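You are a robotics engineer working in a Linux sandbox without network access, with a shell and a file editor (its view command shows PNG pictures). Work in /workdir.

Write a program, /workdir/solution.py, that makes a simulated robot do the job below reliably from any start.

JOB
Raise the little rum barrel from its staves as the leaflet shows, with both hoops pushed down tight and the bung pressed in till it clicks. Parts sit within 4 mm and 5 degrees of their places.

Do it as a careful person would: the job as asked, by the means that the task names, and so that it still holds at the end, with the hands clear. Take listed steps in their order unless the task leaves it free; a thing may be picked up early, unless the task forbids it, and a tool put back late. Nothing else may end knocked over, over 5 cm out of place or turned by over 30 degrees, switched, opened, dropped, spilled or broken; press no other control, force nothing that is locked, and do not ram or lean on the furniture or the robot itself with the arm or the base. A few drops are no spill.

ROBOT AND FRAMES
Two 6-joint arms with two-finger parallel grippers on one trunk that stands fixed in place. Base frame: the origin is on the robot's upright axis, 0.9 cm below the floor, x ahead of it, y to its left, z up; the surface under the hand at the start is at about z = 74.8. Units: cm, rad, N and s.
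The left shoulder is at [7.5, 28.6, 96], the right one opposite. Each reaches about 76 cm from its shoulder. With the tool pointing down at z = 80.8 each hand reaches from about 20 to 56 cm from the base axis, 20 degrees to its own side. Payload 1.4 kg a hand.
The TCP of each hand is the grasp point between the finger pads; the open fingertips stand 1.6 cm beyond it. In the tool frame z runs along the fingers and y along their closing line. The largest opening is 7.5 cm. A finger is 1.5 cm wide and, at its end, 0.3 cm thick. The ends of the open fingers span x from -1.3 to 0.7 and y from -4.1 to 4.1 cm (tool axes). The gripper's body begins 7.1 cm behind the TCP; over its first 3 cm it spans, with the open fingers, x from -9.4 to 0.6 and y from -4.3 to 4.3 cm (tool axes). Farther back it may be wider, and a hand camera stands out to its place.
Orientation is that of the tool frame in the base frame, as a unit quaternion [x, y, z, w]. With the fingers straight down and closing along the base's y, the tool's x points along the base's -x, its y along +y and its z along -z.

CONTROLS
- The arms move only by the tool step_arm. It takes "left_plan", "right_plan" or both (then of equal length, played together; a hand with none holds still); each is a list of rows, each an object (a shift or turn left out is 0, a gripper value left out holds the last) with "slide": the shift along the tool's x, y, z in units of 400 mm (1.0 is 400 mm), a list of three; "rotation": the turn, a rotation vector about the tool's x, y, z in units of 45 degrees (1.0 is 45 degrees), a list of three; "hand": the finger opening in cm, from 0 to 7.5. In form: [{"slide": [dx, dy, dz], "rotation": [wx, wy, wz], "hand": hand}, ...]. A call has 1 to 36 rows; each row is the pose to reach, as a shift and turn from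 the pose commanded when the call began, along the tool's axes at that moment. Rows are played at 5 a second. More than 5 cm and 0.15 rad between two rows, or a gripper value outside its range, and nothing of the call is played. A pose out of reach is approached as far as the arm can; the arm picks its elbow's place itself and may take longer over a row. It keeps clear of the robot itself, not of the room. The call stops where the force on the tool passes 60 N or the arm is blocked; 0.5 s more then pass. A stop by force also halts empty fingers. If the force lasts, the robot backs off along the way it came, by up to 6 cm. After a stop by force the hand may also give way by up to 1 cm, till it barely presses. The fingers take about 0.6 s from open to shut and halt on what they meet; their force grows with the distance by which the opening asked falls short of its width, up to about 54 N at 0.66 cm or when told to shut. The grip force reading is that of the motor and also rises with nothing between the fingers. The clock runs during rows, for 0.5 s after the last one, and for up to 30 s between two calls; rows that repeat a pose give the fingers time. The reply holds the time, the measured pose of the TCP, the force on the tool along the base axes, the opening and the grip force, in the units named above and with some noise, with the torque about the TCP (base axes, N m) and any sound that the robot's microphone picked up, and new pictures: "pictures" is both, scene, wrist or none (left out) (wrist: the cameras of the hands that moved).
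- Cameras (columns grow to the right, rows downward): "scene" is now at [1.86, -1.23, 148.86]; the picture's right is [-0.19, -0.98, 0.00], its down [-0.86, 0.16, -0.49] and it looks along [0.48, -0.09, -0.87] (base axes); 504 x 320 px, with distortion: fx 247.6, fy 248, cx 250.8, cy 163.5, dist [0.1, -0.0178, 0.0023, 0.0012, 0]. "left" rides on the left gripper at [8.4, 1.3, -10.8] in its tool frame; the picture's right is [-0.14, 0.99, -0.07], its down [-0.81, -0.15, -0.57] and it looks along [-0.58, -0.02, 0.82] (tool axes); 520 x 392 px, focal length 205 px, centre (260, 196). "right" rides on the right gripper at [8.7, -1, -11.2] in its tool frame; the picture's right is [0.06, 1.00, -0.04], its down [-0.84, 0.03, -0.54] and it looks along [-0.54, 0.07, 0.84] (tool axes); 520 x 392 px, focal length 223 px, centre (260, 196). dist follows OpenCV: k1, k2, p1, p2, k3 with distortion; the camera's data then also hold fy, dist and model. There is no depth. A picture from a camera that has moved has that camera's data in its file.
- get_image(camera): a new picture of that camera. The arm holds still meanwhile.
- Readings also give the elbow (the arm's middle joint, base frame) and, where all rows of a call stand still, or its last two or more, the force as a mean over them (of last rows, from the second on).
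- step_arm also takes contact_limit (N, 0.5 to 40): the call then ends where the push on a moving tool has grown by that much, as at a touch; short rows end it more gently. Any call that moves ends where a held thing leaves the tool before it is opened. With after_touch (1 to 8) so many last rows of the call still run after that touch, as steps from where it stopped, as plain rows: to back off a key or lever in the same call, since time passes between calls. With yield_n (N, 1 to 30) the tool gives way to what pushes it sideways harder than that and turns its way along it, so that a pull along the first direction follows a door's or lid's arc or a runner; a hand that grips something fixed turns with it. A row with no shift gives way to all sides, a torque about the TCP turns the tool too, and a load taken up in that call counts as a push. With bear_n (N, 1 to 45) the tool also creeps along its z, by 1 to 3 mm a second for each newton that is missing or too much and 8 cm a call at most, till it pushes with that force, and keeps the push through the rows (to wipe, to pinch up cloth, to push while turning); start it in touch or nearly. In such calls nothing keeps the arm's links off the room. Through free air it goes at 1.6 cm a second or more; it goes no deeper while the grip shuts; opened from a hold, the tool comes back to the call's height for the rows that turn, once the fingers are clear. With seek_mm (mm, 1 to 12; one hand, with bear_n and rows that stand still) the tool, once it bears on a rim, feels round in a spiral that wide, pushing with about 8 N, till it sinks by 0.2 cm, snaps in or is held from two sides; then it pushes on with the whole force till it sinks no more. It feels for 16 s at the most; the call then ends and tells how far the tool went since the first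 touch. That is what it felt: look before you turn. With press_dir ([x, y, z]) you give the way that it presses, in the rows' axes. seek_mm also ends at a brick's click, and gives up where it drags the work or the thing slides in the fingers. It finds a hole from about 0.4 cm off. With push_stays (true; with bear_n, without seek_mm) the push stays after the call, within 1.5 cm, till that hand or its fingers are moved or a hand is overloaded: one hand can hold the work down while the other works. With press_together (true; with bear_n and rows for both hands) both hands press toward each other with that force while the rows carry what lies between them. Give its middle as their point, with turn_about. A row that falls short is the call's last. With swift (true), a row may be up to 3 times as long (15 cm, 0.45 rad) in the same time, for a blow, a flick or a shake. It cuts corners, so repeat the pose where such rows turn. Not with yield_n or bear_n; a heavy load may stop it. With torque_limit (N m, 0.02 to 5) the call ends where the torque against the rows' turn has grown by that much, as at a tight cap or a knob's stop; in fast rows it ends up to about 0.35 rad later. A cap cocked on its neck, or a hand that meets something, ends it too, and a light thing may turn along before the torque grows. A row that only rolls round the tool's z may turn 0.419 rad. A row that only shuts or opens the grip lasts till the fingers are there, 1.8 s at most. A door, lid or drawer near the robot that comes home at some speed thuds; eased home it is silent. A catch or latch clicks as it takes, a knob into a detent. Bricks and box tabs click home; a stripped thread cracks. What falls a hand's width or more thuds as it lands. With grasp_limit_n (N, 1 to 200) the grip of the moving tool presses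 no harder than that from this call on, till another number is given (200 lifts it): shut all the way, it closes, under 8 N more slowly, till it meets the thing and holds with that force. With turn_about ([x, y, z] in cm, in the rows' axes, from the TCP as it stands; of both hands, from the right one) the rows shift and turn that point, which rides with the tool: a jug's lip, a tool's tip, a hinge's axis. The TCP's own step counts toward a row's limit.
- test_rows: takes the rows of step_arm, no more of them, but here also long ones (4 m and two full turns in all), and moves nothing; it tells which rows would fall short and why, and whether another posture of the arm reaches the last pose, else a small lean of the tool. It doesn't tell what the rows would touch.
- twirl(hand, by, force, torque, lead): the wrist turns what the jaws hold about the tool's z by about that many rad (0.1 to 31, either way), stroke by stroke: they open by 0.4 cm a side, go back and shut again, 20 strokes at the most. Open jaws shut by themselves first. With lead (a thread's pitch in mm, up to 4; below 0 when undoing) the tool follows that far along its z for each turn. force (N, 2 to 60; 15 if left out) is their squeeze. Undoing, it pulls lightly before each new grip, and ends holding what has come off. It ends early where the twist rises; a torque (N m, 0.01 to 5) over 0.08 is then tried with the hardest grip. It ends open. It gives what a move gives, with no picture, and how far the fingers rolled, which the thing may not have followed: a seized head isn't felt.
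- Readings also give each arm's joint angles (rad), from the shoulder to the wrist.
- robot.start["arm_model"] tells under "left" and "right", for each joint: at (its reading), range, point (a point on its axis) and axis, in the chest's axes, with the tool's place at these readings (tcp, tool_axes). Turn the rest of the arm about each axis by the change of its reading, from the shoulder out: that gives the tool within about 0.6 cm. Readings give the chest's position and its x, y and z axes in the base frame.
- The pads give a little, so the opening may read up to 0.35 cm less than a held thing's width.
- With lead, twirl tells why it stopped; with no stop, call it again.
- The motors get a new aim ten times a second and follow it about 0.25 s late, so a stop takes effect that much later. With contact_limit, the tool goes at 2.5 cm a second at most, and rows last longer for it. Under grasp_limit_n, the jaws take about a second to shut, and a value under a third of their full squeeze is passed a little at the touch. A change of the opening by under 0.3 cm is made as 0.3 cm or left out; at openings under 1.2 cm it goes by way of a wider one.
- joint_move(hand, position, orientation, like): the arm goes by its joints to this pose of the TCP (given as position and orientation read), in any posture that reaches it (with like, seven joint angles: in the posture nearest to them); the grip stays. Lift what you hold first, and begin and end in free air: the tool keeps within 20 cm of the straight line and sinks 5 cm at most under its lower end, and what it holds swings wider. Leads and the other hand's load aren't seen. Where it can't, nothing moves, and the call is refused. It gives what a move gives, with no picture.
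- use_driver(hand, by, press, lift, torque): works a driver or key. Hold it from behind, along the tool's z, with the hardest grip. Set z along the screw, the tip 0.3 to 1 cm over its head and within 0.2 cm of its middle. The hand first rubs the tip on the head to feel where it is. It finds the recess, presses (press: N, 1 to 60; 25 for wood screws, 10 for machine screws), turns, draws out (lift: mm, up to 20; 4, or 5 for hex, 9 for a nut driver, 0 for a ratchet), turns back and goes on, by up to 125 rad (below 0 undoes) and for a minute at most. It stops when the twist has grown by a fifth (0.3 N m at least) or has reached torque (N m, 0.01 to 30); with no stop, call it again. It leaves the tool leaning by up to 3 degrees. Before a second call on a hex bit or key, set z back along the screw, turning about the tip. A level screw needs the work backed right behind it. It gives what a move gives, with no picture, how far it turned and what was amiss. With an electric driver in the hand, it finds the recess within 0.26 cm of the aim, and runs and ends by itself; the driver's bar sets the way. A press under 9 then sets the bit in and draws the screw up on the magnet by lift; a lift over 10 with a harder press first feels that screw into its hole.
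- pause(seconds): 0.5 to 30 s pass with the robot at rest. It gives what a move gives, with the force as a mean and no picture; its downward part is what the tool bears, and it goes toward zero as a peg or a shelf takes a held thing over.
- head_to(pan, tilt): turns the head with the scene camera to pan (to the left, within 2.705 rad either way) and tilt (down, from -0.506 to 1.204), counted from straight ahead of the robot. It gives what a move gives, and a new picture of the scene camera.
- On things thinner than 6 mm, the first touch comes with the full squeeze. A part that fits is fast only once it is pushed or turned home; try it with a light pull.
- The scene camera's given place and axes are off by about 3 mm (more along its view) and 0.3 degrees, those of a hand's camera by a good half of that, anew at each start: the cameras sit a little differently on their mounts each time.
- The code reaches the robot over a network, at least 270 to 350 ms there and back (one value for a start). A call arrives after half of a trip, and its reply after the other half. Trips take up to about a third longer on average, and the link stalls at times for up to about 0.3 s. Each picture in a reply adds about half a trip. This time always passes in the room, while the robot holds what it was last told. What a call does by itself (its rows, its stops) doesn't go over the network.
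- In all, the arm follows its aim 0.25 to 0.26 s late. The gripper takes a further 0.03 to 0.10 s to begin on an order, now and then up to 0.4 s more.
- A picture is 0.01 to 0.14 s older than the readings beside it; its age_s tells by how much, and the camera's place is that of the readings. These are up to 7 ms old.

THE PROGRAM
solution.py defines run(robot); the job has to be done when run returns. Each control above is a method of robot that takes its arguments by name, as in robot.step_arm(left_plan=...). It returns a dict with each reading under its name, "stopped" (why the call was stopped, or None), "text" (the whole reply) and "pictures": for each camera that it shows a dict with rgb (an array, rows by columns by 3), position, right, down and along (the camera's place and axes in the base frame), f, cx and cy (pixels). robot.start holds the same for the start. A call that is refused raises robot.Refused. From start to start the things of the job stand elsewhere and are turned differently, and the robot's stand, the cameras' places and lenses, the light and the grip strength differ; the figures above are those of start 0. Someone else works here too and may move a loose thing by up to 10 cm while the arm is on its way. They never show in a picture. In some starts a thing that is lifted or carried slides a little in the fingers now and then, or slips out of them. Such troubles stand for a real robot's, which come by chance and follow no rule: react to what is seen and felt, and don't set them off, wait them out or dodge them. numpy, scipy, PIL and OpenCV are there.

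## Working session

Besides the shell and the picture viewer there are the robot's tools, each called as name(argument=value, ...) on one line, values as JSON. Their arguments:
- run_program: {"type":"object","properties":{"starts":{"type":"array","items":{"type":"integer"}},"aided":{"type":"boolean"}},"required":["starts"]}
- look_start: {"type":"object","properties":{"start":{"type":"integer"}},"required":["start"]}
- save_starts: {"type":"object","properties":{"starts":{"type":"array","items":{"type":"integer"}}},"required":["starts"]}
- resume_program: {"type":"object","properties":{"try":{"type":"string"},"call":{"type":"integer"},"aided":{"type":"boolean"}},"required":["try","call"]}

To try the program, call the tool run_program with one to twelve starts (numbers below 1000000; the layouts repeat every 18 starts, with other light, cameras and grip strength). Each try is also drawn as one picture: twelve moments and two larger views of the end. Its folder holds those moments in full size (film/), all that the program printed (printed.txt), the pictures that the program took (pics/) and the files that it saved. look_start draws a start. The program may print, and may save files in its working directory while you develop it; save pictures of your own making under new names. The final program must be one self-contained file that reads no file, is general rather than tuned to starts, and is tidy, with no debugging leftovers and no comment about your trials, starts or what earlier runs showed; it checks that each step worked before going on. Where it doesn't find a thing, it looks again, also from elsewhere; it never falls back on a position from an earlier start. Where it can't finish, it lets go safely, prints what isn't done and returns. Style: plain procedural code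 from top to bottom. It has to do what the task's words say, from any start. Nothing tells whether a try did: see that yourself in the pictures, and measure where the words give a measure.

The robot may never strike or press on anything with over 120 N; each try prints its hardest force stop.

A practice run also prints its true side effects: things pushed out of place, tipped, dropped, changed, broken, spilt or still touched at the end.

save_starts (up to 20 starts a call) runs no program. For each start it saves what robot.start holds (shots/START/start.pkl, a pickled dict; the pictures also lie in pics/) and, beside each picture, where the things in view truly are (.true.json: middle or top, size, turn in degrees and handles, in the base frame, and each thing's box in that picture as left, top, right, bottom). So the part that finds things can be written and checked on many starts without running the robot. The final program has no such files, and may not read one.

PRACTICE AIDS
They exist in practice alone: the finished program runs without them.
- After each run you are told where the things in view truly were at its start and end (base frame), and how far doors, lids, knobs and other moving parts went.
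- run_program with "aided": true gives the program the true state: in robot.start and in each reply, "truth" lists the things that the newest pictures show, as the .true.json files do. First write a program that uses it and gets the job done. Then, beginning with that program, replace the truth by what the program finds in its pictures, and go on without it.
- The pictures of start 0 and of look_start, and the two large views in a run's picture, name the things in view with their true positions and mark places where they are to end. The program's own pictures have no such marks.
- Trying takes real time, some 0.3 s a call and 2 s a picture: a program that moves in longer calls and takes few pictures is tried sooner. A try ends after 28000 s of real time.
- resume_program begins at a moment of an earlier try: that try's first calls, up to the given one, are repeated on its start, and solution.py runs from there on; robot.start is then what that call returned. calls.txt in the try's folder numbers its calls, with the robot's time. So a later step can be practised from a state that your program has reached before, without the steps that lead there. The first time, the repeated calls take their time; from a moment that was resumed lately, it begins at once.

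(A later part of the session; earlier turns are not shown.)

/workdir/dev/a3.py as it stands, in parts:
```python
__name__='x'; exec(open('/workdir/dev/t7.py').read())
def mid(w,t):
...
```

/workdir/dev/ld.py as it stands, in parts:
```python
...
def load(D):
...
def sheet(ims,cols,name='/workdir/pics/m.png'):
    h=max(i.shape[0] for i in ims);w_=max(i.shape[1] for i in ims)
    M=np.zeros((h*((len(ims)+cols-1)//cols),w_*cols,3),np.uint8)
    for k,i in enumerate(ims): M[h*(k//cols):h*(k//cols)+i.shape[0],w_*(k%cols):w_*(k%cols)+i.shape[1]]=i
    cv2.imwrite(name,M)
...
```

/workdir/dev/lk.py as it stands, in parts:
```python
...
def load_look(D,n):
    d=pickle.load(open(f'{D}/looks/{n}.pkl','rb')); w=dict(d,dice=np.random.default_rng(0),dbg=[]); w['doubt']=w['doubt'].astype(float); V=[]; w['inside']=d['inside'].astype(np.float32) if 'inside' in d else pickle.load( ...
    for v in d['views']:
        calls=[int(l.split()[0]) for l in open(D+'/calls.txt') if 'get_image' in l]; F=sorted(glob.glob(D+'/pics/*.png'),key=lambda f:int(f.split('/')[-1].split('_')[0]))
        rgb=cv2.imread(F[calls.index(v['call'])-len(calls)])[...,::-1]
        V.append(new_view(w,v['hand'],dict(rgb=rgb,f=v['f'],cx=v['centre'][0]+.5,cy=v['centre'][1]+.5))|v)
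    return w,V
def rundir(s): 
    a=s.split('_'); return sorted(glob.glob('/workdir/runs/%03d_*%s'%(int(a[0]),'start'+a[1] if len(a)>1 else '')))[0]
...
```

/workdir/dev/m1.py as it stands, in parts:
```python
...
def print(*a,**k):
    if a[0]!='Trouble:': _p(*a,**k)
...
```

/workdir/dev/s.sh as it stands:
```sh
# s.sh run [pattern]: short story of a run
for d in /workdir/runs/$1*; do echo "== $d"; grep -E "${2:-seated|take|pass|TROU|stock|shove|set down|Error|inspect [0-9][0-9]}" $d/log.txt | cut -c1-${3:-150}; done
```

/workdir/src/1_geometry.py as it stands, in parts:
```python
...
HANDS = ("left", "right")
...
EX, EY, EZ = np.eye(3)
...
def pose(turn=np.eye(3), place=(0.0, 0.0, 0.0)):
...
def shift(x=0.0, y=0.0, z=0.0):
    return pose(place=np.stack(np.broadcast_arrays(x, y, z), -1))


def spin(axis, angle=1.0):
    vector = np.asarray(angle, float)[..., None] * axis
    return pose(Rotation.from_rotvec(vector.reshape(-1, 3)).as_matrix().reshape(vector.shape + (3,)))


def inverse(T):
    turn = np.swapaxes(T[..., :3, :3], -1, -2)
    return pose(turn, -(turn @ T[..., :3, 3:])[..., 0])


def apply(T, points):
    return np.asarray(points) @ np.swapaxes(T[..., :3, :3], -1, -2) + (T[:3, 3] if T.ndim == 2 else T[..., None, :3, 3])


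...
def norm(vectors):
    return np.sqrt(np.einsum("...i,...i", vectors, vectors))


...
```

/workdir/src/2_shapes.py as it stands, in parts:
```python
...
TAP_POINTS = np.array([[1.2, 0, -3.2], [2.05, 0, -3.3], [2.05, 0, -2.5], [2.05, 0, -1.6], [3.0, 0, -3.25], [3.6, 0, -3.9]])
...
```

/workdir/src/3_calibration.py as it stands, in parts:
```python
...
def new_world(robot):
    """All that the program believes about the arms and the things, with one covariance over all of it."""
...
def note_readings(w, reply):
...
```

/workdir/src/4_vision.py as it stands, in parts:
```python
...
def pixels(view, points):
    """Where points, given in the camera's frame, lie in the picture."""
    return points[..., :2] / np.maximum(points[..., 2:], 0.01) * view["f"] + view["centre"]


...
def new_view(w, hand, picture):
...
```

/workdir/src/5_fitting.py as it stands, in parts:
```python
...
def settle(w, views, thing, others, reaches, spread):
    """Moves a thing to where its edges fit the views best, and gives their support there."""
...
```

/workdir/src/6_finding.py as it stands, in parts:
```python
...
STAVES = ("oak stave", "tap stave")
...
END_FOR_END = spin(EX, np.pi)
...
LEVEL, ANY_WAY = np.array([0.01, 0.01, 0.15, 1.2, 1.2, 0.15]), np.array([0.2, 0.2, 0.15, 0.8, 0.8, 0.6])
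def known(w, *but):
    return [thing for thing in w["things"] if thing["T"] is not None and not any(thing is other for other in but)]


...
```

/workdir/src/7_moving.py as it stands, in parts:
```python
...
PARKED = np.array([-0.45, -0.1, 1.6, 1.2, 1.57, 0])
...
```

```bash
cd /workdir; sh dev/s.sh 037_start32 "site|take|TROU|stock|shove|set down|Error" 200; sed -n '/take oak/,/^5[0-9] /p' runs/037_start32/log.txt | cut -c1-150 | head -24;  sh dev/s.sh 037_start34 "site|take|TROU|stock|shove|set down|Error|rivets" 170
```

```text
== /workdir/runs/037_start32
38 stock foot:86 leaf:0 stav:90 stav:89 head:93 oak :95 oak :88 oak :94 oak :87 oak :95 tap :86 oak :74 oak :82 bung:97 wide:70 smal:78 bung:90
38 site [38.  0.] ['head', 'oak stave']
38 take oak stave [38.96  6.55 75.05] left costs [10.4 10.9] grip [-1.45  0.    5.17] [1. 0. 0.] 7.18
46 TROUBLE the left arm was stopped: stopped in row 7 (left hand): the held thing left the tool; the commanded pose is now the measured one 13 ['attempt', 'ready_foot', 'place_foot', 'move_part', 'set
49 TROUBLE the oak stave slipped out of the left hand 6 ['attempt', 'recover', 'withdraw', 'park', 'travel', 'check_hold']
90 stock foot:84 leaf:0 stav:91 stav:89 head:89 oak :92 oak :90 oak :95 oak :81 oak :94 tap :85 oak :84 oak :91 bung:95 wide:68 smal:78 bung:90
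90 site [38.  0.] ['head', 'oak stave']
90 take oak stave [39.01  6.45 75.  ] left costs [10.1 10.9] grip [-1.46  0.   -5.17] [1. 0. 0.] 7.18
93      . l [ 41.23 -16.02  89.47] op 7.17 F [-1  2  1] e [  426   327 -1030   355   -82    20] left hand out of reach, approached as far as the arm can: row 4 (row 4: the arm can't take that pose fro
96      . l [ 38.32 -19.04  91.05] op 7.17 F [-3  4 -1] e [ 495  270 -962  281  -85   21] left hand out of reach, approached as far as the arm can: row 5 (row 5: the arm can't take that pose from this
99      . l [ 35.64 -21.63  93.29] op 7.17 F [0 0 1] e [  554   215 -1014   328   -94    18] left hand out of reach, approached as far as the arm can: row 6 (row 6: the arm can't take that pose from t
102      . l [ 32.38 -23.87  92.96] op 7.17 F [-1  0  0] e [  619   218 -1003   298   -95    22] left hand out of reach, approached as far as the arm can: row 7 (row 7: the arm can't take that pose fr
107      . l [ 29.02 -25.74  94.78] op 7.10 F [0 2 0] e [ 255  180 -461   63    0    5] left hand out of reach, approached as far as the arm can: row 9 (row 9: the arm can't take that pose from this p
107 TROUBLE the left hand missed its grip on the oak stave 9 ['attempt', 'ready_foot', 'place_foot', 'move_part', 'set_down', 'fetch', 'pick_up', 'take', 'close_on']
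107 TROUBLE out of the left arm's reach 4 ['attempt', 'recover', 'withdraw', 'glide']
107 TROUBLE out of the left arm's reach 4 ['attempt', 'recover', 'withdraw', 'glide']
38 take oak stave [38.96  6.55 75.05] left costs [10.4 10.9] grip [-1.45  0.    5.17] [1. 0. 0.] 7.18
39      . l [34.19  4.68 81.57] op 7.21 F [-1  2  1] e [-1  0 -2  3 -4  2]
40     look l oak  87/82 oak  91/121 head 88/64 stav 95/47 bung 85/50
41      . l [34.34  4.46 78.48] op 7.21 F [ 0 -1  3] e [ 0  2 -1  0  3  1]
42     look l oak  84/82 oak  94/100 head 92/42 stav 95/37 bung 83/50
42   steer left miss 0.07 [-0.05 -0.02  0.04] [-0.01 -0.07  0.09]
43      . l [34.39  4.29 76.44] op 7.21 F [0 0 2] e [-1  3  0  0  1  0]
44     look l oak  81/80 oak  93/87 head 83/21 stav 93/30 bung 71/48
44   steer left miss 0.11 [ 0.   -0.09  0.06] [ 0.21 -0.18  0.07]
45      . l [34.38  4.3  76.43] op 4.93 F [-1  1  1] e [-1  3  0  0  1  0]
46      . l [34.47  4.21 80.25] op 0.00 F [ 0 -1  1] e [  0  49  24 -72   0   1] stopped in row 7 (left hand): the held thing left the tool; the comma
46 TROUBLE the left arm was stopped: stopped in row 7 (left hand): the held thing left the tool; the commanded pose is now the measured one 13 ['attem
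46 SNAP step foot real 131 s, clock 90, cpu 32, size 1.068
47      . l [ 35.28  35.73 105.71] op 0.00 F [-2 -1 -2] e [  86  -21   77  -68 -235  259]
48      . l [ 32.87  42.81 106.66] op 0.00 F [-3 -3 -3] e [ 12  20 -34  27  16  11]
49 TROUBLE the oak stave slipped out of the left hand 6 ['attempt', 'recover', 'withdraw', 'park', 'travel', 'check_hold']
49 SNAP step foot real 137 s, clock 102, cpu 32, size 1.068
50      . l [ 36.43  30.01 102.79] op 0.00 F [1 1 0] e [ 2  0 -2 -4  2  2]
90 take oak stave [39.01  6.45 75.  ] left costs [10.1 10.9] grip [-1.46  0.   -5.17] [1. 0. 0.] 7.18
91      . l [ 42.83 -11.19  87.  ] op 7.17 F [-3  3  0] e [ 337  264 -692  159  -84   15]
92     look l foot 89/97 stav 97/123 bung 83/21 oak  95/26 bung 86/36
93      . l [ 41.23 -16.02  89.47] op 7.17 F [-1  2  1] e [  426   327 -1030   355   -82    20] left hand out of reach, approached as far as the arm c
94      . l [ 41.14 -13.91  86.49] op 7.17 F [-2  1 -1] e [ 388  245 -757  225  -83   16]
95     look l oak  87/29 bung 86/48 foot 87/45 stav 96/134 bung 91/50
== /workdir/runs/037_start34
38 stock foot:84 leaf:0 stav:98 stav:77 head:95 oak :90 oak :92 oak :86 tap :84 oak :89 oak :83 oak :89 oak :57 bung:90 wide:71 smal:78 bung:91
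38 site [41.25  0.26] []
59 rivets [ 0.    0.31  0.61 12.71  0.    0.    0.    0.  ]
59 rivets off by [7.65]
60 take tap stave [26.75 13.24 76.26] left costs [ 8.9 13.8] grip [-0.63 -0.82 -5.33] [-0.02  1.   -0.1 ] 3.16
100 TROUBLE the foot is not where it was thought to be 5 ['attempt', 'raise_stave', 'bring', 'take_posts', 'confirm']
121 stock foot:82 leaf:0 stav:98 stav:93 head:97 oak :92 oak :92 oak :87 tap :54 oak :92 oak :87 oak :79 oak :85 bung:96 wide:94 smal:75 bung:0
142 rivets [0.24 0.   0.06 0.   0.   0.   1.14 2.83]
142 TROUBLE the foot's rivets were not to be seen 3 ['attempt', 'ready_foot', 'find_rivets']
157 stock foot:81 leaf:0 stav:98 stav:89 head:96 oak :90 oak :89 oak :87 tap :76 oak :90 oak :85 oak :86 oak :90 bung:0 wide:93 smal:76 bung:0
176 rivets [0.   0.   0.   0.46 0.   0.   0.   1.23]
176 TROUBLE the foot's rivets were not to be seen 3 ['attempt', 'ready_foot', 'find_rivets']
195 set down tap stave [29.32 44.35 75.83]
230 rivets [0.   0.   1.32 0.   0.   0.11 0.   0.93]
230 take foot [36.59 -2.37 74.17] right costs [2. 2.] grip [-4.66 -4.01  4.72] [ 0.33 -0.06 -0.94] 2.10
242 set down foot [36.59 -2.37 74.17]
254 TROUBLE the foot's rivets were not to be seen 3 ['attempt', 'ready_foot', 'find_rivets']
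280 stock foot:78 leaf:0 stav:98 stav:87 head:94 oak :93 oak :91 oak :82 tap :95 oak :89 oak :80 oak :84 oak :89 bung:92 wide:68 smal:77 bung:92
303 rivets [0. 0. 0. 0. 0. 0. 0. 0.]
303 take foot [36.57 -2.6  74.18] left costs [1.9 2. ] grip [ 4.66 -4.01  4.72] [-0.33 -0.06 -0.94] 2.10
314 set down foot [36.57 -2.6  74.18]
329 TROUBLE the foot's rivets were not to be seen 3 ['attempt', 'ready_foot', 'find_rivets']
```

```bash
cd /workdir && awk '$1>=50 && $1<=72' runs/037_start32/log.txt | grep " l \[" | cut -c1-330 | tail -13; for s in 18 21 22 23 34; do grep -c "out of reach" runs/037_start$s/log.txt; done; grep -h "out of reach" runs/037_start{18,21,22,23,34}/log.txt | cut -c1-330 | head
```

```text
50      . l [ 36.43  30.01 102.79] op 0.00 F [1 1 0] e [ 2  0 -2 -4  2  2]
52      . l [26.72 38.61 95.76] op 0.00 F [-4 -2 -3] e [1 5 0 6 3 2]
54      . l [ 49.35   6.82 100.73] op 0.00 F [-6  6 -3] e [ 0  1 -6 11 -1  1]
56      . l [49.7  18.63 99.98] op 0.00 F [ 4 -2  1] e [ 335   99 -206 -116 -161  -15] left hand out of reach, approached as far as the arm can: row 12 (row 12: joint 4 at its end (1 is at the shoulder); short by 1.0 cm and 0.035 rad)
58      . l [ 53.59  26.27 104.66] op 0.00 F [4 0 2] e [ 337   30   80 -283 -217   82]
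60      . l [ 43.04  32.61 101.76] op 0.00 F [4 0 2] e [ 368   54  168 -354 -193  156]
62      . l [27.2  34.87 91.46] op 0.00 F [3 0 2] e [ 541   68  294 -486 -244  272]
64      . l [38.9  11.46 97.76] op 0.00 F [-3  2 -2] e [ 307   47  -34 -250 -194  -87]
65      . l [39.4  10.95 98.16] op 0.00 F [-5  3 -2] e [ 329   69  -81 -216 -151    1]
67      . l [49.07 25.19 99.32] op 0.00 F [ 2 -1  0] e [ 357   66   -6 -239 -222   59]
69      . l [ 39.81  28.85 102.51] op 0.00 F [6 0 2] e [ 337   16  197 -342 -227  103]
1
0
0
0
0
1297      . r [48.83 -3.75 90.9 ] op 0.00 F [-7  0 32] e [  23    1   41 -104  -26    4] right hand out of reach, approached as far as the arm can: row 4 (row 4: the arm would meet the robot's body; short by 0.0 cm and 0.0 rad)
```

```bash
cd /workdir && awk '$1>=38 && $1<=100' runs/037_start34/log.txt | grep -vE "steer|SNAP" | cut -c1-125 | awk '/ \. /{split($0,a,"F \\["); split(a[2],b,"]"); n=split(b[1],c," "); m=0; for(i=1;i<=n;i++) if(c[i]*c[i]>m) m=c[i]*c[i]; if(m<50) next} {print}' | tail -40
```

```text
38 band view 0 -1.41 left
41     look l foot 86/293 oak  92/53 oak  82/127 stav 75/71 oak  22/40
41 band view 1 -1.50 left
43     look l foot 90/287 oak  96/29 tap  83/25 oak  93/98 oak  81/141
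43 band view 2 -1.70 left
46     look l tap  84/36 foot 86/285 head 94/96 stav 64/42 oak  90/36
46 band view 3 -1.85 left
48     look l foot 83/289 head 79/36 stav 88/110 bung 83/50 oak  86/34
48 band view 4 -1.92 right
53     look r foot 83/280 stav 58/103 stav 90/28 oak  62/41 oak  32/66
53 band view 5 -1.77 right
55     look r foot 82/295 oak  92/60 tap  91/81 oak  87/48 oak  77/28
55 band view 6 -1.57 right
57     look r foot 8/311 oak  4/42 oak  95/97 stav 72/59 tap  80/76
57 band view 7 -1.34 right
58      . r [48.62  2.27 83.43] op 0.00 F [-8 -1  0] e [  1  -4   8 -11   0   6]
59     look r foot 5/270 oak  95/61 oak  80/45 stav 84/91 head 2/46
59 rivets [ 0.    0.31  0.61 12.71  0.    0.    0.    0.  ]
59 rivets off by [7.65]
60 placing [0.88 0.65]
60 take tap stave [26.75 13.24 76.26] left costs [ 8.9 13.8] grip [-0.63 -0.82 -5.33] [-0.02  1.   -0.1 ] 3.16
62     look l oak  98/60 oak  73/43 tap  80/74 stav 91/46
64     look l oak  98/52 tap  83/68 stav 95/35 oak  80/24
66     look l oak  97/47 tap  84/59 stav 94/30
68     look l oak  97/47 tap  85/62 stav 95/30
71   inspect 1 0.92 0.92 [ 0.01 -0.03 -0.02 -0.13 -0.05  0.05]
71     look l *tap  86/22 oak  98/56 oak  84/21 stav 89/59 foot 0/35
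71 pass left [ 0.76  0.78  1.57 -0.06  1.01 -1.21] [-1.05  0.51  6.66] [ 0.19 -0.39 -0.9 ]
74   inspect 1 0.93 0.93 [-0.   -0.02 -0.   -0.12  0.01 -0.09]
74     look l stav 64/95 oak  16/41 oak  34/38 bung 84/46 wide 73/189
77   inspect 1 0.88 0.88 [0.01 0.03 0.01 0.28 0.29 0.24]
77     look lr *tap  89/83 stav 61/135 oak  10/52 oak  36/38 head 88/101
80     look lr *tap  89/78 stav 64/131 oak  10/47 oak  37/38 head 87/101
83     look lr *tap  88/79 foot 11/247 oak  40/55 stav 64/130 oak  13/41
86     look lr *tap  89/80 foot 11/242 oak  39/57 stav 63/131 oak  12/45
89     look lr *tap  89/79 foot 10/240 oak  43/57 stav 63/131 oak  14/41
94   inspect 1 0.87 0.87 [ 0.   -0.   -0.    0.04 -0.11  0.04]
94     look lr *tap  88/158 foot 10/322 oak  50/55 stav 62/135 oak  21/45
100     look lr *tap  88/165 oak  81/69 foot 8/495 stav 97/209 head 92/30
100 TROUBLE the foot is not where it was thought to be 5 ['attempt', 'raise_stave', 'bring', 'take_posts', 'confirm']
```

```bash
cd /workdir && awk '$1>=49 && $1<=58' runs/037_start34/log.txt | grep " \. " | cut -c1-125; python3 dev/lk.py 37_34 3 1 41 48 53 55 57 59
```

```text
49      . l [ 40.93  36.67 101.74] op 0.00 F [-3 -1 -3] e [ 228   63  173 -371  -50   63]
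50      . l [ 32.73  42.91 106.34] op 0.00 F [ 1  0 -1] e [ 3 -4  7 -6  2 -1]
51      . r [44.46 -7.47 84.7 ] op 0.00 F [1 0 2] e [ -25  -39 -129   16   19  -98]
52      . r [39.29 -8.85 79.41] op 0.00 F [0 0 2] e [-3  5  1 -2 -4 -2]
54      . r [43.41 -5.28 83.2 ] op 0.00 F [0 0 0] e [-2  1  2  4 -2  2]
56      . r [49.72 -3.27 83.44] op 0.00 F [0 0 3] e [  4 -16  -4  18  16  14]
58      . r [48.62  2.27 83.43] op 0.00 F [-8 -1  0] e [  1  -4   8 -11   0   6]
```

View /workdir/pics/m.png

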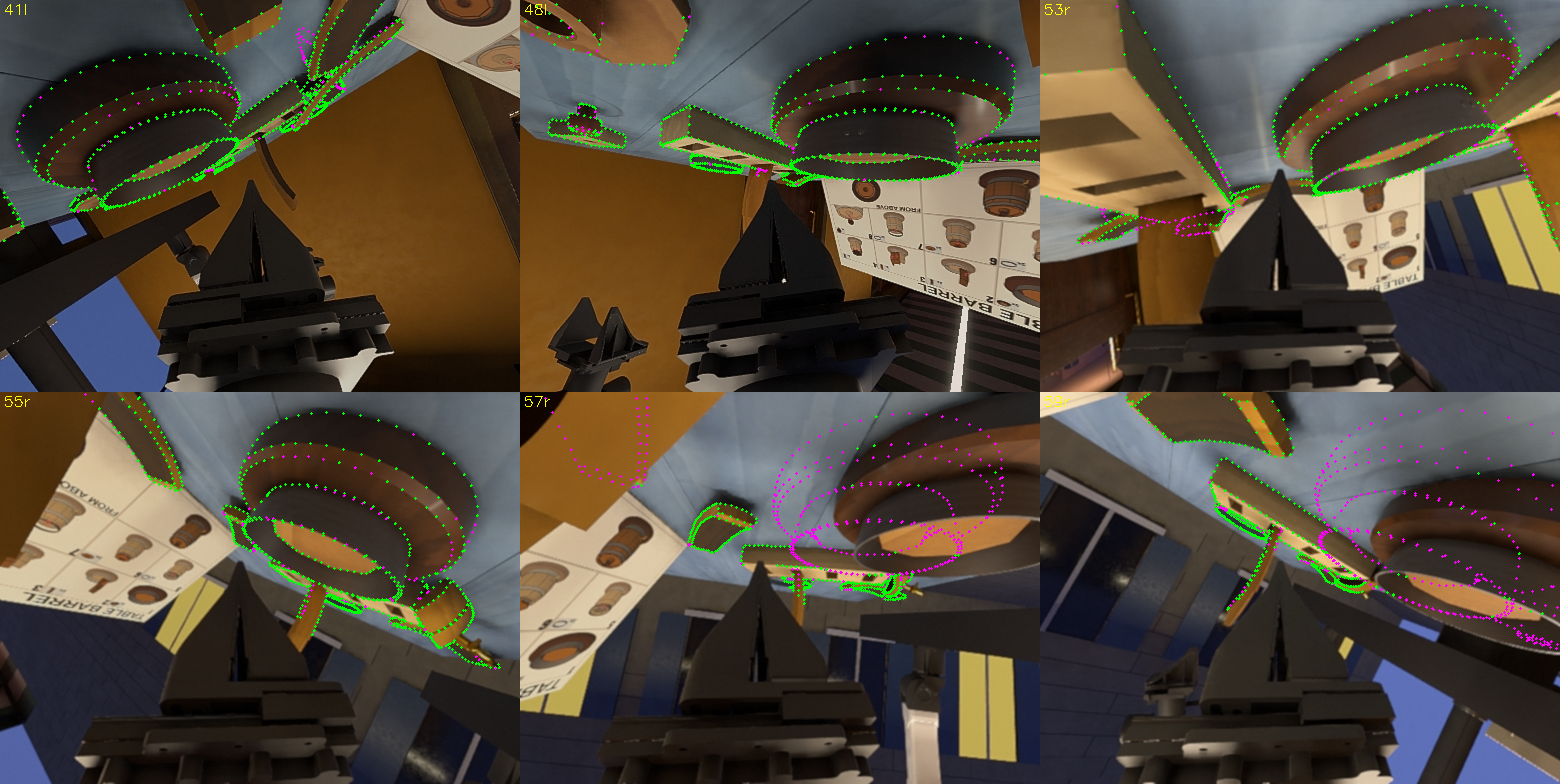

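```bash
cd /workdir && sh dev/s.sh 037_start23 "site|take|TROU|stock|shove|set down|Error|rivets|seated" 140;  sh dev/s.sh 037_start22 "site|take|TROU|stock|shove|set down|Error|rivets|seated" 140
```

```text
== /workdir/runs/037_start23
38 stock foot:89 leaf:0 stav:94 stav:88 head:96 oak :91 oak :90 oak :84 oak :88 oak :80 oak :74 oak :77 tap :93 bung:96 wide:78 smal:80 bung
38 site [44.01 -6.47] []
49 rivets [ 0.  0.  0. 20.  0.  0.  0.  0.]
49 rivets off by [-0.07]
51 take tap stave [35.57 21.39 76.86] left costs [ 8.3 11.9] grip [-0.53 -0.11 -5.  ] [-0.04  0.98 -0.19] 3.23
128 seated 0 [-0.1   1.48  0.6   0.2   0.07 -0.  ] 0.84
131 take oak stave [ 35.32 -68.31  78.83] right costs [ inf  9.3  inf 10.5  8.3  inf 11.9  inf  inf  8.3] grip [-0.04  0.   -2.68] [-0.97  0
133 TROUBLE the oak stave is not where it was thought to be 8 ['attempt', 'raise_stave', 'bring', 'fetch', 'pick_up', 'take', 'approach', 'c
166 stock foot:85 leaf:0 stav:93 stav:82 head:96 oak :90 oak :96 oak :86 oak :88 oak :93 oak :95 oak :75 tap :80 bung:96 wide:80 smal:77 bun
166 take oak stave [56.05 -6.4  75.21] left costs [ inf  9.3  inf 10.5  8.3  inf 11.9  inf] grip [-3.64 -0.16  8.71] [ 0.4   0.1  -0.91] 7.4
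195 TROUBLE no hand can bring the oak stave to its place 4 ['attempt', 'raise_stave', 'bring', 'fetch']
211 stock foot:85 leaf:0 stav:93 stav:64 head:97 oak :96 oak :96 oak :0 oak :88 oak :94 oak :96 oak :87 oak :74 bung:0 wide:0 smal:75 bung:0
224 stock foot:83 leaf:0 stav:93 stav:38 head:91 oak :0 oak :96 oak :0 oak :92 oak :95 oak :96 oak :89 oak :66 bung:0 wide:0 smal:75 bung:0
224 TROUBLE no tap stave was found 2 ['attempt', 'recover']
237 stock foot:88 leaf:0 stav:92 stav:69 head:94 oak :97 oak :94 oak :0 oak :92 oak :95 oak :95 oak :86 oak :74 bung:0 wide:0 smal:76 bung:0
237 TROUBLE no tap stave was found 2 ['attempt', 'recover']
250 stock foot:86 leaf:0 stav:89 stav:69 head:97 oak :95 oak :96 oak :0 oak :90 oak :94 oak :96 oak :88 oak :0 bung:0 wide:0 smal:76 bung:0
250 TROUBLE no tap stave was found 2 ['attempt', 'recover']
290 TROUBLE the right hand missed its grip on the oak stave 7 ['attempt', 'recover', 'lay_aside', 'set_down', 'fetch', 'pass_on', 'close_on'
307 stock foot:81 leaf:0 stav:93 stav:86 head:92 oak :83 oak :91 oak :0 oak :81 oak :96 oak :91 oak :97 oak :43 bung:93 wide:81 smal:77 bung
307 TROUBLE no tap stave was found 2 ['attempt', 'recover']
== /workdir/runs/037_start22
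38 stock foot:85 leaf:0 stav:81 stav:84 head:95 oak :98 oak :95 oak :92 oak :90 oak :86 tap :88 oak :84 oak :85 bung:94 wide:70 smal:82 bung
38 site [43.63 11.26] []
38 take oak stave [60.42  4.99 74.39] left costs [9.8 inf] grip [-3.28 -2.18  6.04] [ 0.51  0.83 -0.25] 6.00
67 set down oak stave [ 47.52 -33.69  75.58]
91 rivets [ 0.03  1.72  0.57  0.   20.    0.    0.    0.  ]
91 rivets off by [2.02]
93 take tap stave [26.34 27.57 75.75] left costs [13.2  inf] grip [ 0.77 -0.18 -3.03] [-0.98  0.2   0.  ] 6.54
104 TROUBLE the left hand missed its grip on the tap stave 7 ['attempt', 'raise_stave', 'bring', 'fetch', 'pick_up', 'take', 'close_on']
105 take tap stave [26.34 27.56 75.72] left costs [13.1  inf] grip [ 0.77 -0.18 -3.03] [-0.98  0.2   0.  ] 6.54
115 TROUBLE the left arm was stopped: stopped in row 1 (left hand): the force on the tool passed its limit at 60 N (the readings are from af
146 stock foot:84 leaf:0 stav:85 stav:80 head:95 oak :92 oak :95 oak :88 oak :93 oak :91 tap :79 oak :82 oak :76 bung:92 wide:71 smal:77 bun
146 take tap stave [26.48 27.23 75.71] left costs [12.9  inf] grip [ 0.33 -0.14 -4.97] [-0.98  0.2   0.  ] 6.54
238 seated 0 [ 0.41  0.47 -0.73  0.12 -0.04 -0.  ] 0.78
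241 take oak stave [ 47.45 -33.71  75.53] right costs [12.9 14.  11.7  inf  inf  8.2  inf  9.6 11.2 11.7 11.5  inf 10.3  inf] grip [ 0.21  0
312 seated 1 [-0.19  1.23 -0.32  0.25  0.08 -0.04] 0.77
315 take oak stave [ 54.81 -17.02  74.46] right costs [11.8 14.1 10.2  inf  inf  9.6 11.2 11.6 11.5  inf 10.3  inf] grip [-1.18  0.   -5.13]
391 seated 2 [ 0.33  0.79 -1.34  0.23  0.05 -0.01] 0.67
394 take oak stave [57.83 32.5  74.42] left costs [13.2 13.  10.3  inf 11.3 11.4 11.6  inf 10.4  inf] grip [-1.39  0.21 -4.87] [ 0.98 -0.2  
488 seated 3 [ 1.83 -0.13 -2.22  1.88  0.68  2.83] 0.12
488 TROUBLE the oak stave is not where it was thought to be 3 ['attempt', 'raise_stave', 'confirm']
535 stock foot:85 leaf:0 stav:86 stav:86 head:94 oak :94 oak :94 oak :71 oak :84 oak :90 tap :73 oak :88 oak :89 bung:91 wide:72 smal:79 bun
535 take oak stave [61.53 13.22 74.43] left costs [13.1 13.1  9.5  inf 11.3 11.4 11.8  inf 11.1  inf] grip [-2.88  2.18  5.25] [ 0.51 -0.83 
639 seated 3 [-0.11  1.59 -0.63  0.15 -0.05  0.01] 0.77
642 take oak stave [ 25.64 -10.25  74.5 ] left costs [ inf 14.6 11.1 11.4 11.7  inf 12.4  inf] grip [-1.25  0.    4.49] [1. 0. 0.] 6.54
746 seated 4 [ 0.43  1.47 -0.67  0.14 -0.05 -0.03] 0.81
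750 take oak stave [46.98 37.12 74.37] left costs [ inf 15.  12.3  inf 12.4  inf] grip [-1.33  0.    4.28] [0.97 0.   0.25] 5.54
840 seated 5 [ 0.47  1.36 -0.03  0.14 -0.02 -0.06] 0.84
843 take oak stave [32.67 33.27 74.44] left costs [ inf 13.7 11.8  inf] grip [-1.41  0.   -4.87] [1. 0. 0.] 5.54
937 seated 6 [ 0.48  1.52  0.33  0.14 -0.04 -0.02] 0.81
940 take oak stave [63.94 -9.43 74.42] right costs [ inf 13.2] grip [-3.96 -0.4   7.76] [ 0.39  0.25 -0.89] 7.40
942 TROUBLE the oak stave is not where it was thought to be 8 ['attempt', 'raise_stave', 'bring', 'fetch', 'pick_up', 'take', 'approach', 'c
983 stock foot:86 leaf:0 stav:76 stav:82 head:94 oak :96 oak :81 oak :59 oak :73 oak :77 tap :77 oak :80 oak :86 bung:94 wide:72 smal:77 bun
983 take oak stave [ 68.26 -15.26  74.38] right costs [ inf 13.1] grip [-3.08 -2.18  6.04] [ 0.51  0.83 -0.25] 6.00
997 TROUBLE the right hand missed its grip on the oak stave 7 ['attempt', 'raise_stave', 'bring', 'fetch', 'pick_up', 'take', 'close_on']
1024 stock foot:85 leaf:0 stav:88 stav:78 head:94 oak :0 oak :73 oak :62 oak :73 oak :86 tap :86 oak :75 oak :78 bung:93 wide:71 smal:76 bun
1024 TROUBLE no hand could take the oak stave as it lay 4 ['attempt', 'raise_stave', 'bring', 'fetch']
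1024 TROUBLE no hand could take the oak stave as it lay 4 ['attempt', 'raise_stave', 'bring', 'fetch']
1053 stock foot:86 leaf:0 stav:79 stav:80 head:93 oak :73 oak :75 oak :65 oak :72 oak :76 tap :84 oak :82 oak :80 bung:93 wide:71 smal:77 bu
1053 TROUBLE no hand could take the oak stave as it lay 4 ['attempt', 'raise_stave', 'bring', 'fetch']
```

```bash
cd /workdir && sh dev/s.sh 037_start21 "TROU|shove|set down|Error|rivets|seated" 100;  sh dev/s.sh 037_start18 "TROU|shove|set down|Error|rivets|seated" 100; cat > dev/e1.py <<'EOF'
__name__='x'; exec(open('/workdir/dev/lk.py').read())
for r in sys.argv[1:]:
    D=rundir(r); out=[]
    for l in open(D+'/log.txt'):
        if 'inspect' in l:
            w,V=load_look(D,int(l.split()[0])); t=next((a['held'] for a in w['arms'].values() if a['held']),None)
            if not t or t['kind'] not in STAVES: continue
            others=[o for o in known(w,t) if norm(o['T'][:3,3]-t['T'][:3,3])<25]
            s=[settle(w,V,{'kind':'oak stave','T':t['T']@turn},others,(4,2,2),ANY_WAY/3) for turn in (pose(),END_FOR_END)]
            out.append('%d%s'%(100*(s[0]-s[1]),"'"*(len(V)-1)))
        if 'seated' in l: print(r,l.split()[2],*out); out=[]
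EOF
python3 dev/e1.py 37_21 > /tmp/a.txt & python3 dev/e1.py 37_18; wait; cat /tmp/a.txt
```

```text
== /workdir/runs/037_start21
55 rivets [ 0.    0.    0.    0.97  0.    0.   15.42  0.  ]
55 rivets off by [-0.04]
142 seated 0 [ 0.27  2.69  0.19  0.32  0.12 -0.03] 0.72
255 seated 1 [-0.12  0.93  1.16  0.1   0.11  0.04] 0.85
357 seated 2 [ 0.59  0.98  0.16  0.13  0.01 -0.05] 0.91
413 seated 3 [0.11 1.68 0.77 0.2  0.12 0.05] 0.87
490 seated 4 [ 0.53  1.83 -0.52  0.19 -0.02 -0.05] 0.88
618 seated 5 [ 0.41  1.2  -0.45  0.11 -0.05 -0.02] 0.87
709 seated 6 [-0.23  1.58  1.5   0.06 -0.03  0.02] 0.81
812 seated 7 [ 0.7  -1.35  0.55  0.06 -0.07  0.02] 0.59
914 TROUBLE the wide hoop is not where it was thought to be 5 ['attempt', 'fit_hoop', 'press', 'find
956 TROUBLE no wide hoop was found 2 ['attempt', 'recover']
ValueError: need at least one array to concatenate
== /workdir/runs/037_start18
38 shove oak stave [ 62.94 -10.82  75.76] to [ 62.94 -10.82  75.76] right 18.71
86 shove oak stave [ 60.91 -11.74  75.73] to [ 62.04 -19.66  75.73] right 15.04
135 shove oak stave [ 61.1  -19.57  75.74] to [ 61.1  -19.57  75.74] right 8.28
215 set down oak stave [43.4  42.75 76.94]
249 rivets [ 0.    0.    0.    0.    0.   10.15  0.    0.  ]
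249 rivets off by [-0.28]
326 seated 0 [-0.23  1.62 -0.01  0.22  0.05  0.  ] 0.84
401 seated 1 [ 0.29  1.81 -0.47  0.21 -0.12 -0.03] 0.86
484 seated 2 [0.5  0.31 0.43 0.13 0.18 0.01] 0.76
582 seated 3 [ 0.04  2.26 -0.33  0.22  0.   -0.24] 0.58
699 seated 4 [ 0.31  1.42  0.09  0.17 -0.02 -0.05] 0.76
775 seated 5 [ 0.45  1.69 -0.56  0.17 -0.07 -0.03] 0.74
888 seated 6 [ 0.2   1.15 -0.42  0.08  0.09 -0.04] 0.84
996 seated 7 [ 0.33 -0.42 -1.11  0.11  0.06  0.01] 0.56
1301 TROUBLE the wide hoop would not go down 2 ['attempt', 'fit_hoop']
1548 TROUBLE the wide hoop would not go down 2 ['attempt', 'fit_hoop']
ValueError: need at least one array to concatenate
37_18 0 10 9 11' 2' 16 14 25' 25'
37_18 1 30 12 25' 14'
37_18 2 14 -3 17' 15'
37_18 3 -12 -6 -18' -13'
37_18 4 26 19 10' 12' 0 15' 11'
37_18 5 13 16 30' 24'
37_18 6 19 18 26' 10' -1 21' 23'
37_18 7 8 -1 18' 18' 15 32' 30'
37_21 0 -8 1 -14' -13'
37_21 1 10 11 15' 18' 13 18' 9'
37_21 2 13 17 12' 13' 29 15' 16'
37_21 3 10
37_21 4 10 0 11' 13'
37_21 5 8 12 14' 8' 6 20' 22' 13 23' 24'
37_21 6 5 18 18' 14' 15 21' 16'
37_21 7 13 29 19' 15' 22 27' 22'
```

```bash
cd /workdir && cat > dev/e2.py <<'EOF'
__name__='x'; exec(open('/workdir/dev/lk.py').read())
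ims=[]
for r,slot in (('37_18',0),('37_22',0),('37_23',0),('37_21',3)):
    D=rundir(r); ns=[]
    for l in open(D+'/log.txt'):
        if ' take ' in l: ns=[]
        if 'inspect' in l or 'SNAP over' in l: ns.append(int(l.split()[0]))
        if 'seated %d'%slot in l: break
    for n in sorted({ns[0],ns[min(3,len(ns)-1)],ns[-1]}):
        w,V=load_look(D,n); t=next((a['held'] for a in w['arms'].values() if a['held']),None)
        for v in V:
            p=pixels(v,apply(inverse(v['T'])@t['T'],w['size']*TAP_POINTS)); c=p.mean(0)
            im=cv2.resize(cv2.getRectSubPix(np.ascontiguousarray(v['rgb'][...,::-1]),(90,90),tuple(c.tolist())),None,fx=2,fy=2,interpolation=cv2.INTER_CUBIC)
            for q in p: cv2.circle(im,tuple(((q-c+45)*2).astype(int).tolist()),1,(0,255,0),-1)
            cv2.putText(im,'%s %d%s'%(r[3:],n,v['hand'][0]),(3,12),0,.4,(0,255,255)); ims.append(im)
sheet(ims,7)
EOF
python3 dev/e2.py
```

```text
(no output)
```

View /workdir/pics/m.png

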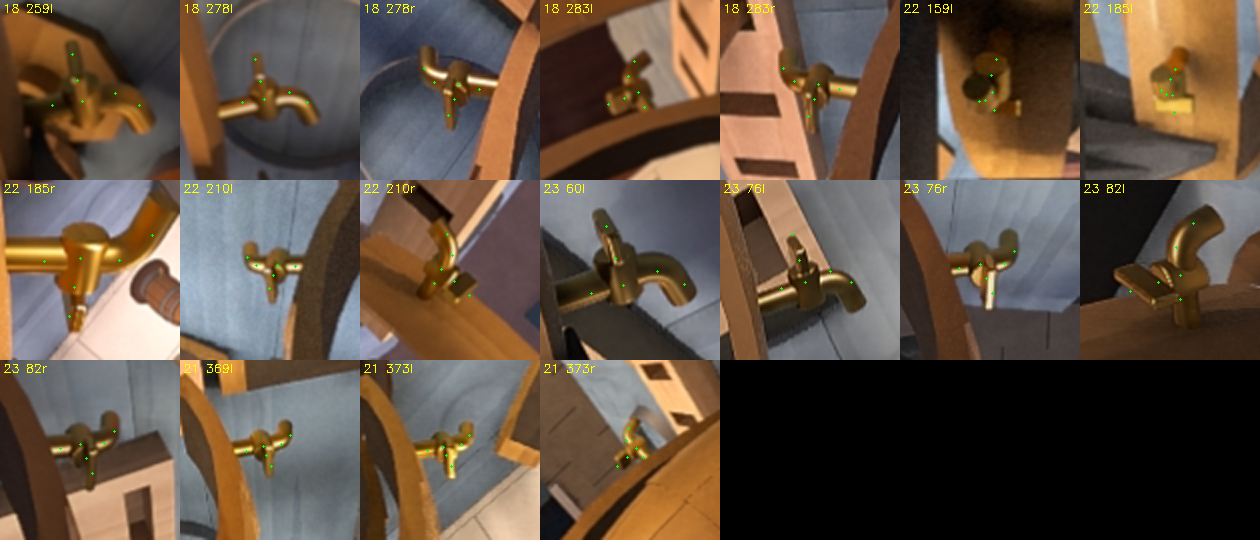

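```bash
cd /workdir && ls runs/037_start34 | grep -v snap | tr '\n' ' '; ls runs/037_start34/pics | head -5 | tr '\n' ' '; cat dev/det.sh dev/t7.py; sed -n 13,23p dev/ld.py; grep -n "def topview" -A12 dev/ld.py
```

```text
calls.txt film film.png log.txt looks moves.pkl pics printed.txt solution.py 000_left.json 000_left.png 000_right.json 000_right.png 000_scene.json cd /workdir; python3 dev/t7.py $1 0 1 2 3 4 5 6 7 8 > /tmp/a.txt 2>&1 & python3 dev/t7.py $1 9 10 11 12 13 14 15 16 17 >/tmp/b.txt 2>&1; wait; cat /tmp/a.txt /tmp/b.txt
exec(open('/workdir/dev/ld.py').read())
import os
def getcal(s):
    f=f'/tmp/cal{s}.pkl'
    if not os.path.exists(f):
        w,V,th=load(glob.glob(f'/workdir/runs/01[01]_start{s}')[0].split('/')[-1]); calibrate(w,V); pickle.dump((w,V,th),open(f,'wb'))
    return pickle.load(open(f,'rb'))
def check(w,th):
    K=[t for t in known(w) if t['kind']!='leaflet']; out=[]
    def mid(t):
        q=SHAPES[t['kind']]['quads'].reshape(-1,3); return apply(t['T'],w['size']*(q.min(0)+q.max(0))/2)
    L=([t for t in th if t['name']=='leaflet']+th)[0]; P=np.array([mid(t) for t in K]); P0=P.copy(); th=[t for t in th if t['name']!='leaflet']; Q=np.array([t['centre'] for t in th])
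    same=np.array([[KIND.get(t['name'],t['name']).replace('tap','oak')==k['kind'].replace('tap','oak') for k in K] for t in th])
    for lim in (4,1.2,.6,.6):
        D=norm(Q[:,None]-P)+99*~same; j=D.argmin(1); ok=D.min(1)<lim
        R=Rotation.align_vectors(Q[ok]-Q[ok].mean(0),P[j[ok]]-P[j[ok]].mean(0))[0]; P=R.apply(P-P[j[ok]].mean(0))+Q[ok].mean(0)
    l=the(w,'leaflet')['T']; k=norm(P0-l[:3,3]).argmin(); out.append('%s'%np.round(apply(inverse(shift(*L['centre'])@spin(EZ,np.radians(L['yaw']+90))),l[:3,3]+P[k]-P0[k])[:2]+[L['size'][1]/2,0],1))
    for t,d,k in zip(th,D.min(1),j):
        if d>.6: out.append('%s@%s t%d d%.1f'%(t['name'],t['centre'],t['tilt'],d))
        elif t['name'].endswith('stave'):
            y=K[k]['T'][:3,1]; a=(np.degrees(np.arctan2(y[1],y[0]))-t['yaw']+180)%360-180; tl=np.degrees(np.arccos(K[k]['T'][2,2]))
            if (abs(a)>20 and abs(y[2])<.7) or abs(tl-t['tilt'])>2.5 or K[k]['kind']!=t['name']: out.append('FLIP? %s@%s %d t%d/%d'%(t['name'],t['centre'],a,tl,t['tilt']))
    return out
if __name__=='__main__':
  for s in map(int,sys.argv[2:]):
    w,V,th=getcal(s); t=time.time(); w['dbg']=[]; find_table(w,V); find_size(w,V); find_things(w,V); take_stock(w,V)
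    print(s,'%.0fs'%(time.time()-t),'size %.3f'%(w['size']*16.4/[t['size'][0] for t in th if t['name']=='barrel foot'][0]),check(w,th))
    if sys.argv[1]=='v': print('   ',' | '.join(k[:7]+' '+' '.join('%d/%d'%(100*g[0],100*g[1])+('/%d'%(100*g[2]) if g[2] else '') for g in G) for k,G in w['dbg']))
    if sys.argv[1]=='s': print('    ',' '.join('%d'%(100*t['support']) for t in w['things']),'tap',w['dbg'][-1][1][0])
    for v in V: v.pop('like')
    pickle.dump((w,V,th),open(f'/tmp/det{s}.pkl','wb'))
SS=[0,1,2,5,8,9,11,12,13,14,16,17]
def overlay(w,view,things,sc=3,crop=None,reach=2):
    im=cv2.resize(view['rgb'][...,::-1],None,fx=sc,fy=sc,interpolation=cv2.INTER_CUBIC); F=faces_in_view(w,view,things)
    for t in things:
        m=edge_matches(w,view,F,t,reach)
        if m:
            ok=(m['quality']*(abs(m['offset'])<1)).max(1)>.15
            for p,o in zip(m['spots'],ok): cv2.circle(im,tuple(np.round(((p+.5)*sc-.5)*4).astype(int)),4,(0,255,0) if o else (255,0,255),-1,cv2.LINE_8,2)
    if crop is not None:
        c=pixels(view,apply(inverse(view['T']),crop[0]))*sc; im=cv2.getRectSubPix(im,crop[1],tuple(np.round(c)+.5))
    return im
37:def topview(w,sc=3.2,name=''):
38-    im=np.full((int(66*sc),int(120*sc),3),40,np.uint8); P=lambda p:np.round(np.stack([(60-p[...,1])*sc,(78-p[...,0])*sc],-1)*4).astype(np.int32)
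39-    yy,xx=np.mgrid[:im.shape[0],:im.shape[1]]; im[inside_table(w,np.stack([78-yy/sc,60-xx/sc],-1))>0]=(150,120,90)
40-    col=[(0,0,0),(60,130,200),(20,30,60),(60,60,60),(30,60,110),(150,210,230),(30,30,30),(240,240,240),(0,255,255)]
41-    Q=[(q[:,2].mean(),q,p) for t in known(w) for q,p in zip(apply(t['T'],w['size']*SHAPES[t['kind']]['quads']),SHAPES[t['kind']]['paint'])]
42-    for _,q,p in sorted(Q,key=lambda a:a[0]): cv2.fillConvexPoly(im,P(q),col[p],cv2.LINE_AA,2)
43-    cv2.rectangle(im,P(np.array([30,12])),P(np.array([45,-12])),(0,255,0),1,8,2); cv2.putText(im,name,(3,16),0,.6,(0,255,255)); return im
```

save_starts(starts=[18,20,21,22,23,31,32,34])

```text
shots/18: start.pkl, pics/000_scene.true.json, pics/000_right.true.json, pics/000_left.true.json
shots/20: start.pkl, pics/000_scene.true.json, pics/000_right.true.json, pics/000_left.true.json
shots/21: start.pkl, pics/000_scene.true.json, pics/000_right.true.json, pics/000_left.true.json
shots/22: start.pkl, pics/000_scene.true.json, pics/000_right.true.json, pics/000_left.true.json
shots/23: start.pkl, pics/000_scene.true.json, pics/000_right.true.json, pics/000_left.true.json
shots/31: start.pkl, pics/000_scene.true.json, pics/000_right.true.json, pics/000_left.true.json
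shots/32: start.pkl, pics/000_scene.true.json, pics/000_right.true.json, pics/000_left.true.json
shots/34: start.pkl, pics/000_scene.true.json, pics/000_right.true.json, pics/000_left.true.json
```

```bash
cd /workdir && ls runs/037_start34/pics | sed -n 5,12p | tr '\n' ' '; cat runs/037_start34/pics/001_*.json | head -c 500; echo; ls shots/34 shots/34/pics; python3 -c "
import json,glob
d=json.load(open(glob.glob('/workdir/shots/34/pics/*scene.true.json')[0])); print(type(d), str(d)[:600])"
```

```text
000_scene.json 000_scene.png 004_left.json 004_left.png 007_left.json 007_left.png 009_left.json 009_left.png 
shots/34:
pics
start.pkl

shots/34/pics:
000_left.json
000_left.png
000_left.true.json
000_right.json
000_right.png
000_right.true.json
000_scene.json
000_scene.png
000_scene.true.json
<class 'dict'> {'time_s': 0.0, 'things': [{'name': 'barrel foot', 'centre': [41.5, 0.1, 76.3], 'size': [16.4, 16.4, 5.1], 'yaw': -100.0, 'tilt': 0, 'foot_top_z': [73.8, 78.9], 'box': [242, 133, 282, 170]}, {'name': 'tap stave', 'centre': [26.2, 12.6, 76.5], 'size': [5.0, 5.8, 15.6], 'yaw': -150.0, 'tilt': 90, 'foot_top_z': [73.1, 79.9], 'box': [202, 167, 244, 194]}, {'name': 'oak stave', 'centre': [22.3, 28.3, 74.9], 'size': [5.0, 2.3, 15.6], 'yaw': -104.0, 'tilt': 91, 'foot_top_z': [73.7, 76.2], 'box': [171, 170, 197, 201]}, {'name': 'oak stave', 'centre': [42.3, 17.7, 82.4], 'size': [5.0, 2.3, 15.6], 'yaw'cat: 'runs/037_start34/pics/001_*.json': No such file or directory
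```

```bash
cd /workdir && python3 -c "
import json; print(json.load(open('/workdir/runs/037_start34/pics/004_left.json')).keys())"; python3 - <<'EOF'
s=open('/workdir/dev/t7.py').read()
s=s.replace("""        w,V,th=load(glob.glob(f'/workdir/runs/01[01]_start{s}')[0].split('/')[-1]); calibrate""","""        w,V,th=load(glob.glob(f'/workdir/runs/01[01]_start{s}')[0].split('/')[-1]) if s<18 else load2(s); calibrate""")
s=s.replace("def getcal(s):","""import json
def load2(s):
    D=sorted(glob.glob(f'/workdir/runs/*_start{s}'))[0]; th={}
    if os.path.exists(D+'/start.pkl'): st,T=pickle.load(open(D+'/start.pkl','rb'))
    else: st=pickle.load(open(f'/workdir/shots/{s}/start.pkl','rb')); T=[t for f in glob.glob(f'/workdir/shots/{s}/pics/*.true.json') for t in json.load(open(f))['things']]
    for t in T: th[t['name'],tuple(t['centre'])]=t
    w=new_world(types.SimpleNamespace(start=st)); V=[]
    for f in sorted(glob.glob(D+'/pics/*.png'),key=lambda f:int(f.split('/')[-1].split('_')[0]))[3:19]:
        p=json.load(open(f[:-3]+'json')); p['rgb']=cv2.imread(f)[...,::-1]; h=f.split('_')[-1][:-4]
        note_readings(w,{'pictures':{h:p}}); V.append(new_view(w,h,p))
        if len(V)==8: w['arms']['left']['read']=PARKED.copy()
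        if len(V)==1: w['arms']['right']['read']=PARKED.copy(); V=[new_view(w,h,p)]
    return w,V,list(th.values())
def getcal(s):""")
s=s.replace("    return pickle.load(open(f,'rb'))","""    w,V,th=pickle.load(open(f,'rb')); N=new_world(types.SimpleNamespace(start=w['robot'].start))
    w['things']=N['things']; w=N|w
    for h in HANDS: w['arms'][h]=N['arms'][h]|w['arms'][h]
    return w,V,th""")
s=s.replace("out.append('%s'%np.round(apply(inverse(shift(*L['centre'])@spin(EZ,np.radians(L['yaw']+90))),l[:3,3]+P[k]-P0[k])[:2]+[L['size'][1]/2,0],1))","")
open('/workdir/dev/t7.py','w').write(s)
EOF
cat > dev/det.sh <<'EOF'
# det.sh mode [starts]
cd /workdir; m=$1; shift; L=${*:-$(seq 0 17) $(ls runs | sed 's/.*start//' | sort -nu | awk '$1>17')}
echo $L | tr ' ' '\n' | xargs -P2 -n3 python3 dev/t7.py $m 2>&1 | sort -n -s -k1,1
EOF
sed -i "s/print('    ',' '.join/print(s,'   ',' '.join/; s/print('   ',' | '/print(s,'   ',' | '/" dev/t7.py; sh dev/det.sh s 18 20 21 22 23 31 32 34
```

```text
dict_keys(['position', 'right', 'down', 'along', 'f', 'cx', 'cy', 'age_s'])
18 14s size 0.992 []
18     84 0 94 87 90 92 88 84 82 84 85 79 78 95 62 75 92 tap [0.7  0.35 0.25]
20 18s size 0.989 ['tap stave@[38.4, 1.0, 75.9] t105 d1.8']
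20     87 0 85 99 95 92 88 85 82 87 92 87 83 82 83 81 94 tap [ 0.1  -0.17 -0.82]
21 11s size 0.995 ['tap stave@[31.7, 22.2, 82.9] t2 d1.7', 'oak stave@[24.1, -2.4, 75.5] t90 d1.8']
21     88 0 94 87 95 92 88 86 88 85 90 88 88 94 80 77 92 tap [0.35 0.27 0.25]
22 16s size 0.995 []
22     85 0 81 84 95 98 95 92 92 89 84 88 84 94 70 81 94 tap [ 0.6   0.26 -0.26]
23 12s size 0.991 ['oak stave@[66.0, 24.4, 75.4] t90 d2.2']
23     89 0 94 87 96 92 90 87 84 81 74 80 76 96 77 79 92 tap [0.59 0.04 0.02]
31 16s size 0.993 ['barrel bung@[33.6, -26.3, 74.4] t0 d109.6', 'bung block@[31.3, -43.0, 74.0] t180 d105.6']
31     87 0 90 90 90 94 95 92 90 91 98 80 85 0 76 72 0 tap [0.67 0.4  0.27]
32 16s size 0.990 []
32     86 0 90 89 93 89 94 95 86 95 81 85 80 96 69 78 90 tap [ 0.51  0.2  -0.82]
34 20s size 0.993 []
34     84 0 98 86 95 89 92 86 89 77 84 86 83 91 69 78 91 tap [0.58 0.36 0.32]
```

```bash
cd /workdir && cat dev/t8.py | head -12; sh dev/det.sh v 31 23 | cut -c1-700; python3 dev/t8.py 31,33.6,-26.3,74.4 31,31.3,-43,74 23,65,24.4,76
```

```text
exec(open('/workdir/dev/ld.py').read())
ims=[]
for a in sys.argv[1:]:
    s,x,y,z=map(float,a.split(',')); w,V,th=pickle.load(open(f'/tmp/det{int(s)}.pkl','rb')); p=np.array([x,y,z])
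    ims+=[overlay(w,V[k],[t for t in known(w) if t['kind']!='leaflet'],2,(p,(260,260))) for k in views_of(V,p,2)]
sheet(ims,6)
23 12s size 0.991 ['oak stave@[66.0, 24.4, 75.4] t90 d2.2']
23     oak sta 77/68 78/66 67/70 79/59 42/72 62/27 61/17 58/17 52/20 57/14 56/12 45/16 45/11 | foot 57/87 | leaflet 67/82 | stave b 82/93 70/85 | head 55/85 | oak sta 84/92 86/87 81/82 76/84 73/81 75/74 68/78 46/77 42/72 60/21 46/25 61/17 60/12 55/15 49/3 37/8 | bung bl 76/91 | wide ho 61/79 | small h 64/81 | bung 73/92 | tap 59/4/2
31 16s size 0.993 ['barrel bung@[33.6, -26.3, 74.4] t0 d109.6', 'bung block@[31.3, -43.0, 74.0] t180 d105.6']
31     oak sta 65/90 74/82 74/82 70/83 69/79 70/77 72/75 76/72 59/28 58/19 54/20 52/17 | foot 56/86 | leaflet 63/93 | stave b 67/87 64/83 | head 58/90 | oak sta 75/93 73/93 73/91 76/88 72/90 63/91 78/78 62/83 | bung bl 40/13 36/9 35/8 | wide ho 59/77 35/14 35/9 36/6 | small h 51/73 40/15 38/14 37/11 | bung 50/12 41/13 45/10 40/9 | bung bl 38/9 38/5 23/0 | bung 48/29 49/12 40/13 40/13 | bung bl 40/21 38/10 34/7 | bung 48/27 36/24 45/13 43/10 | tap 66/39/26
```

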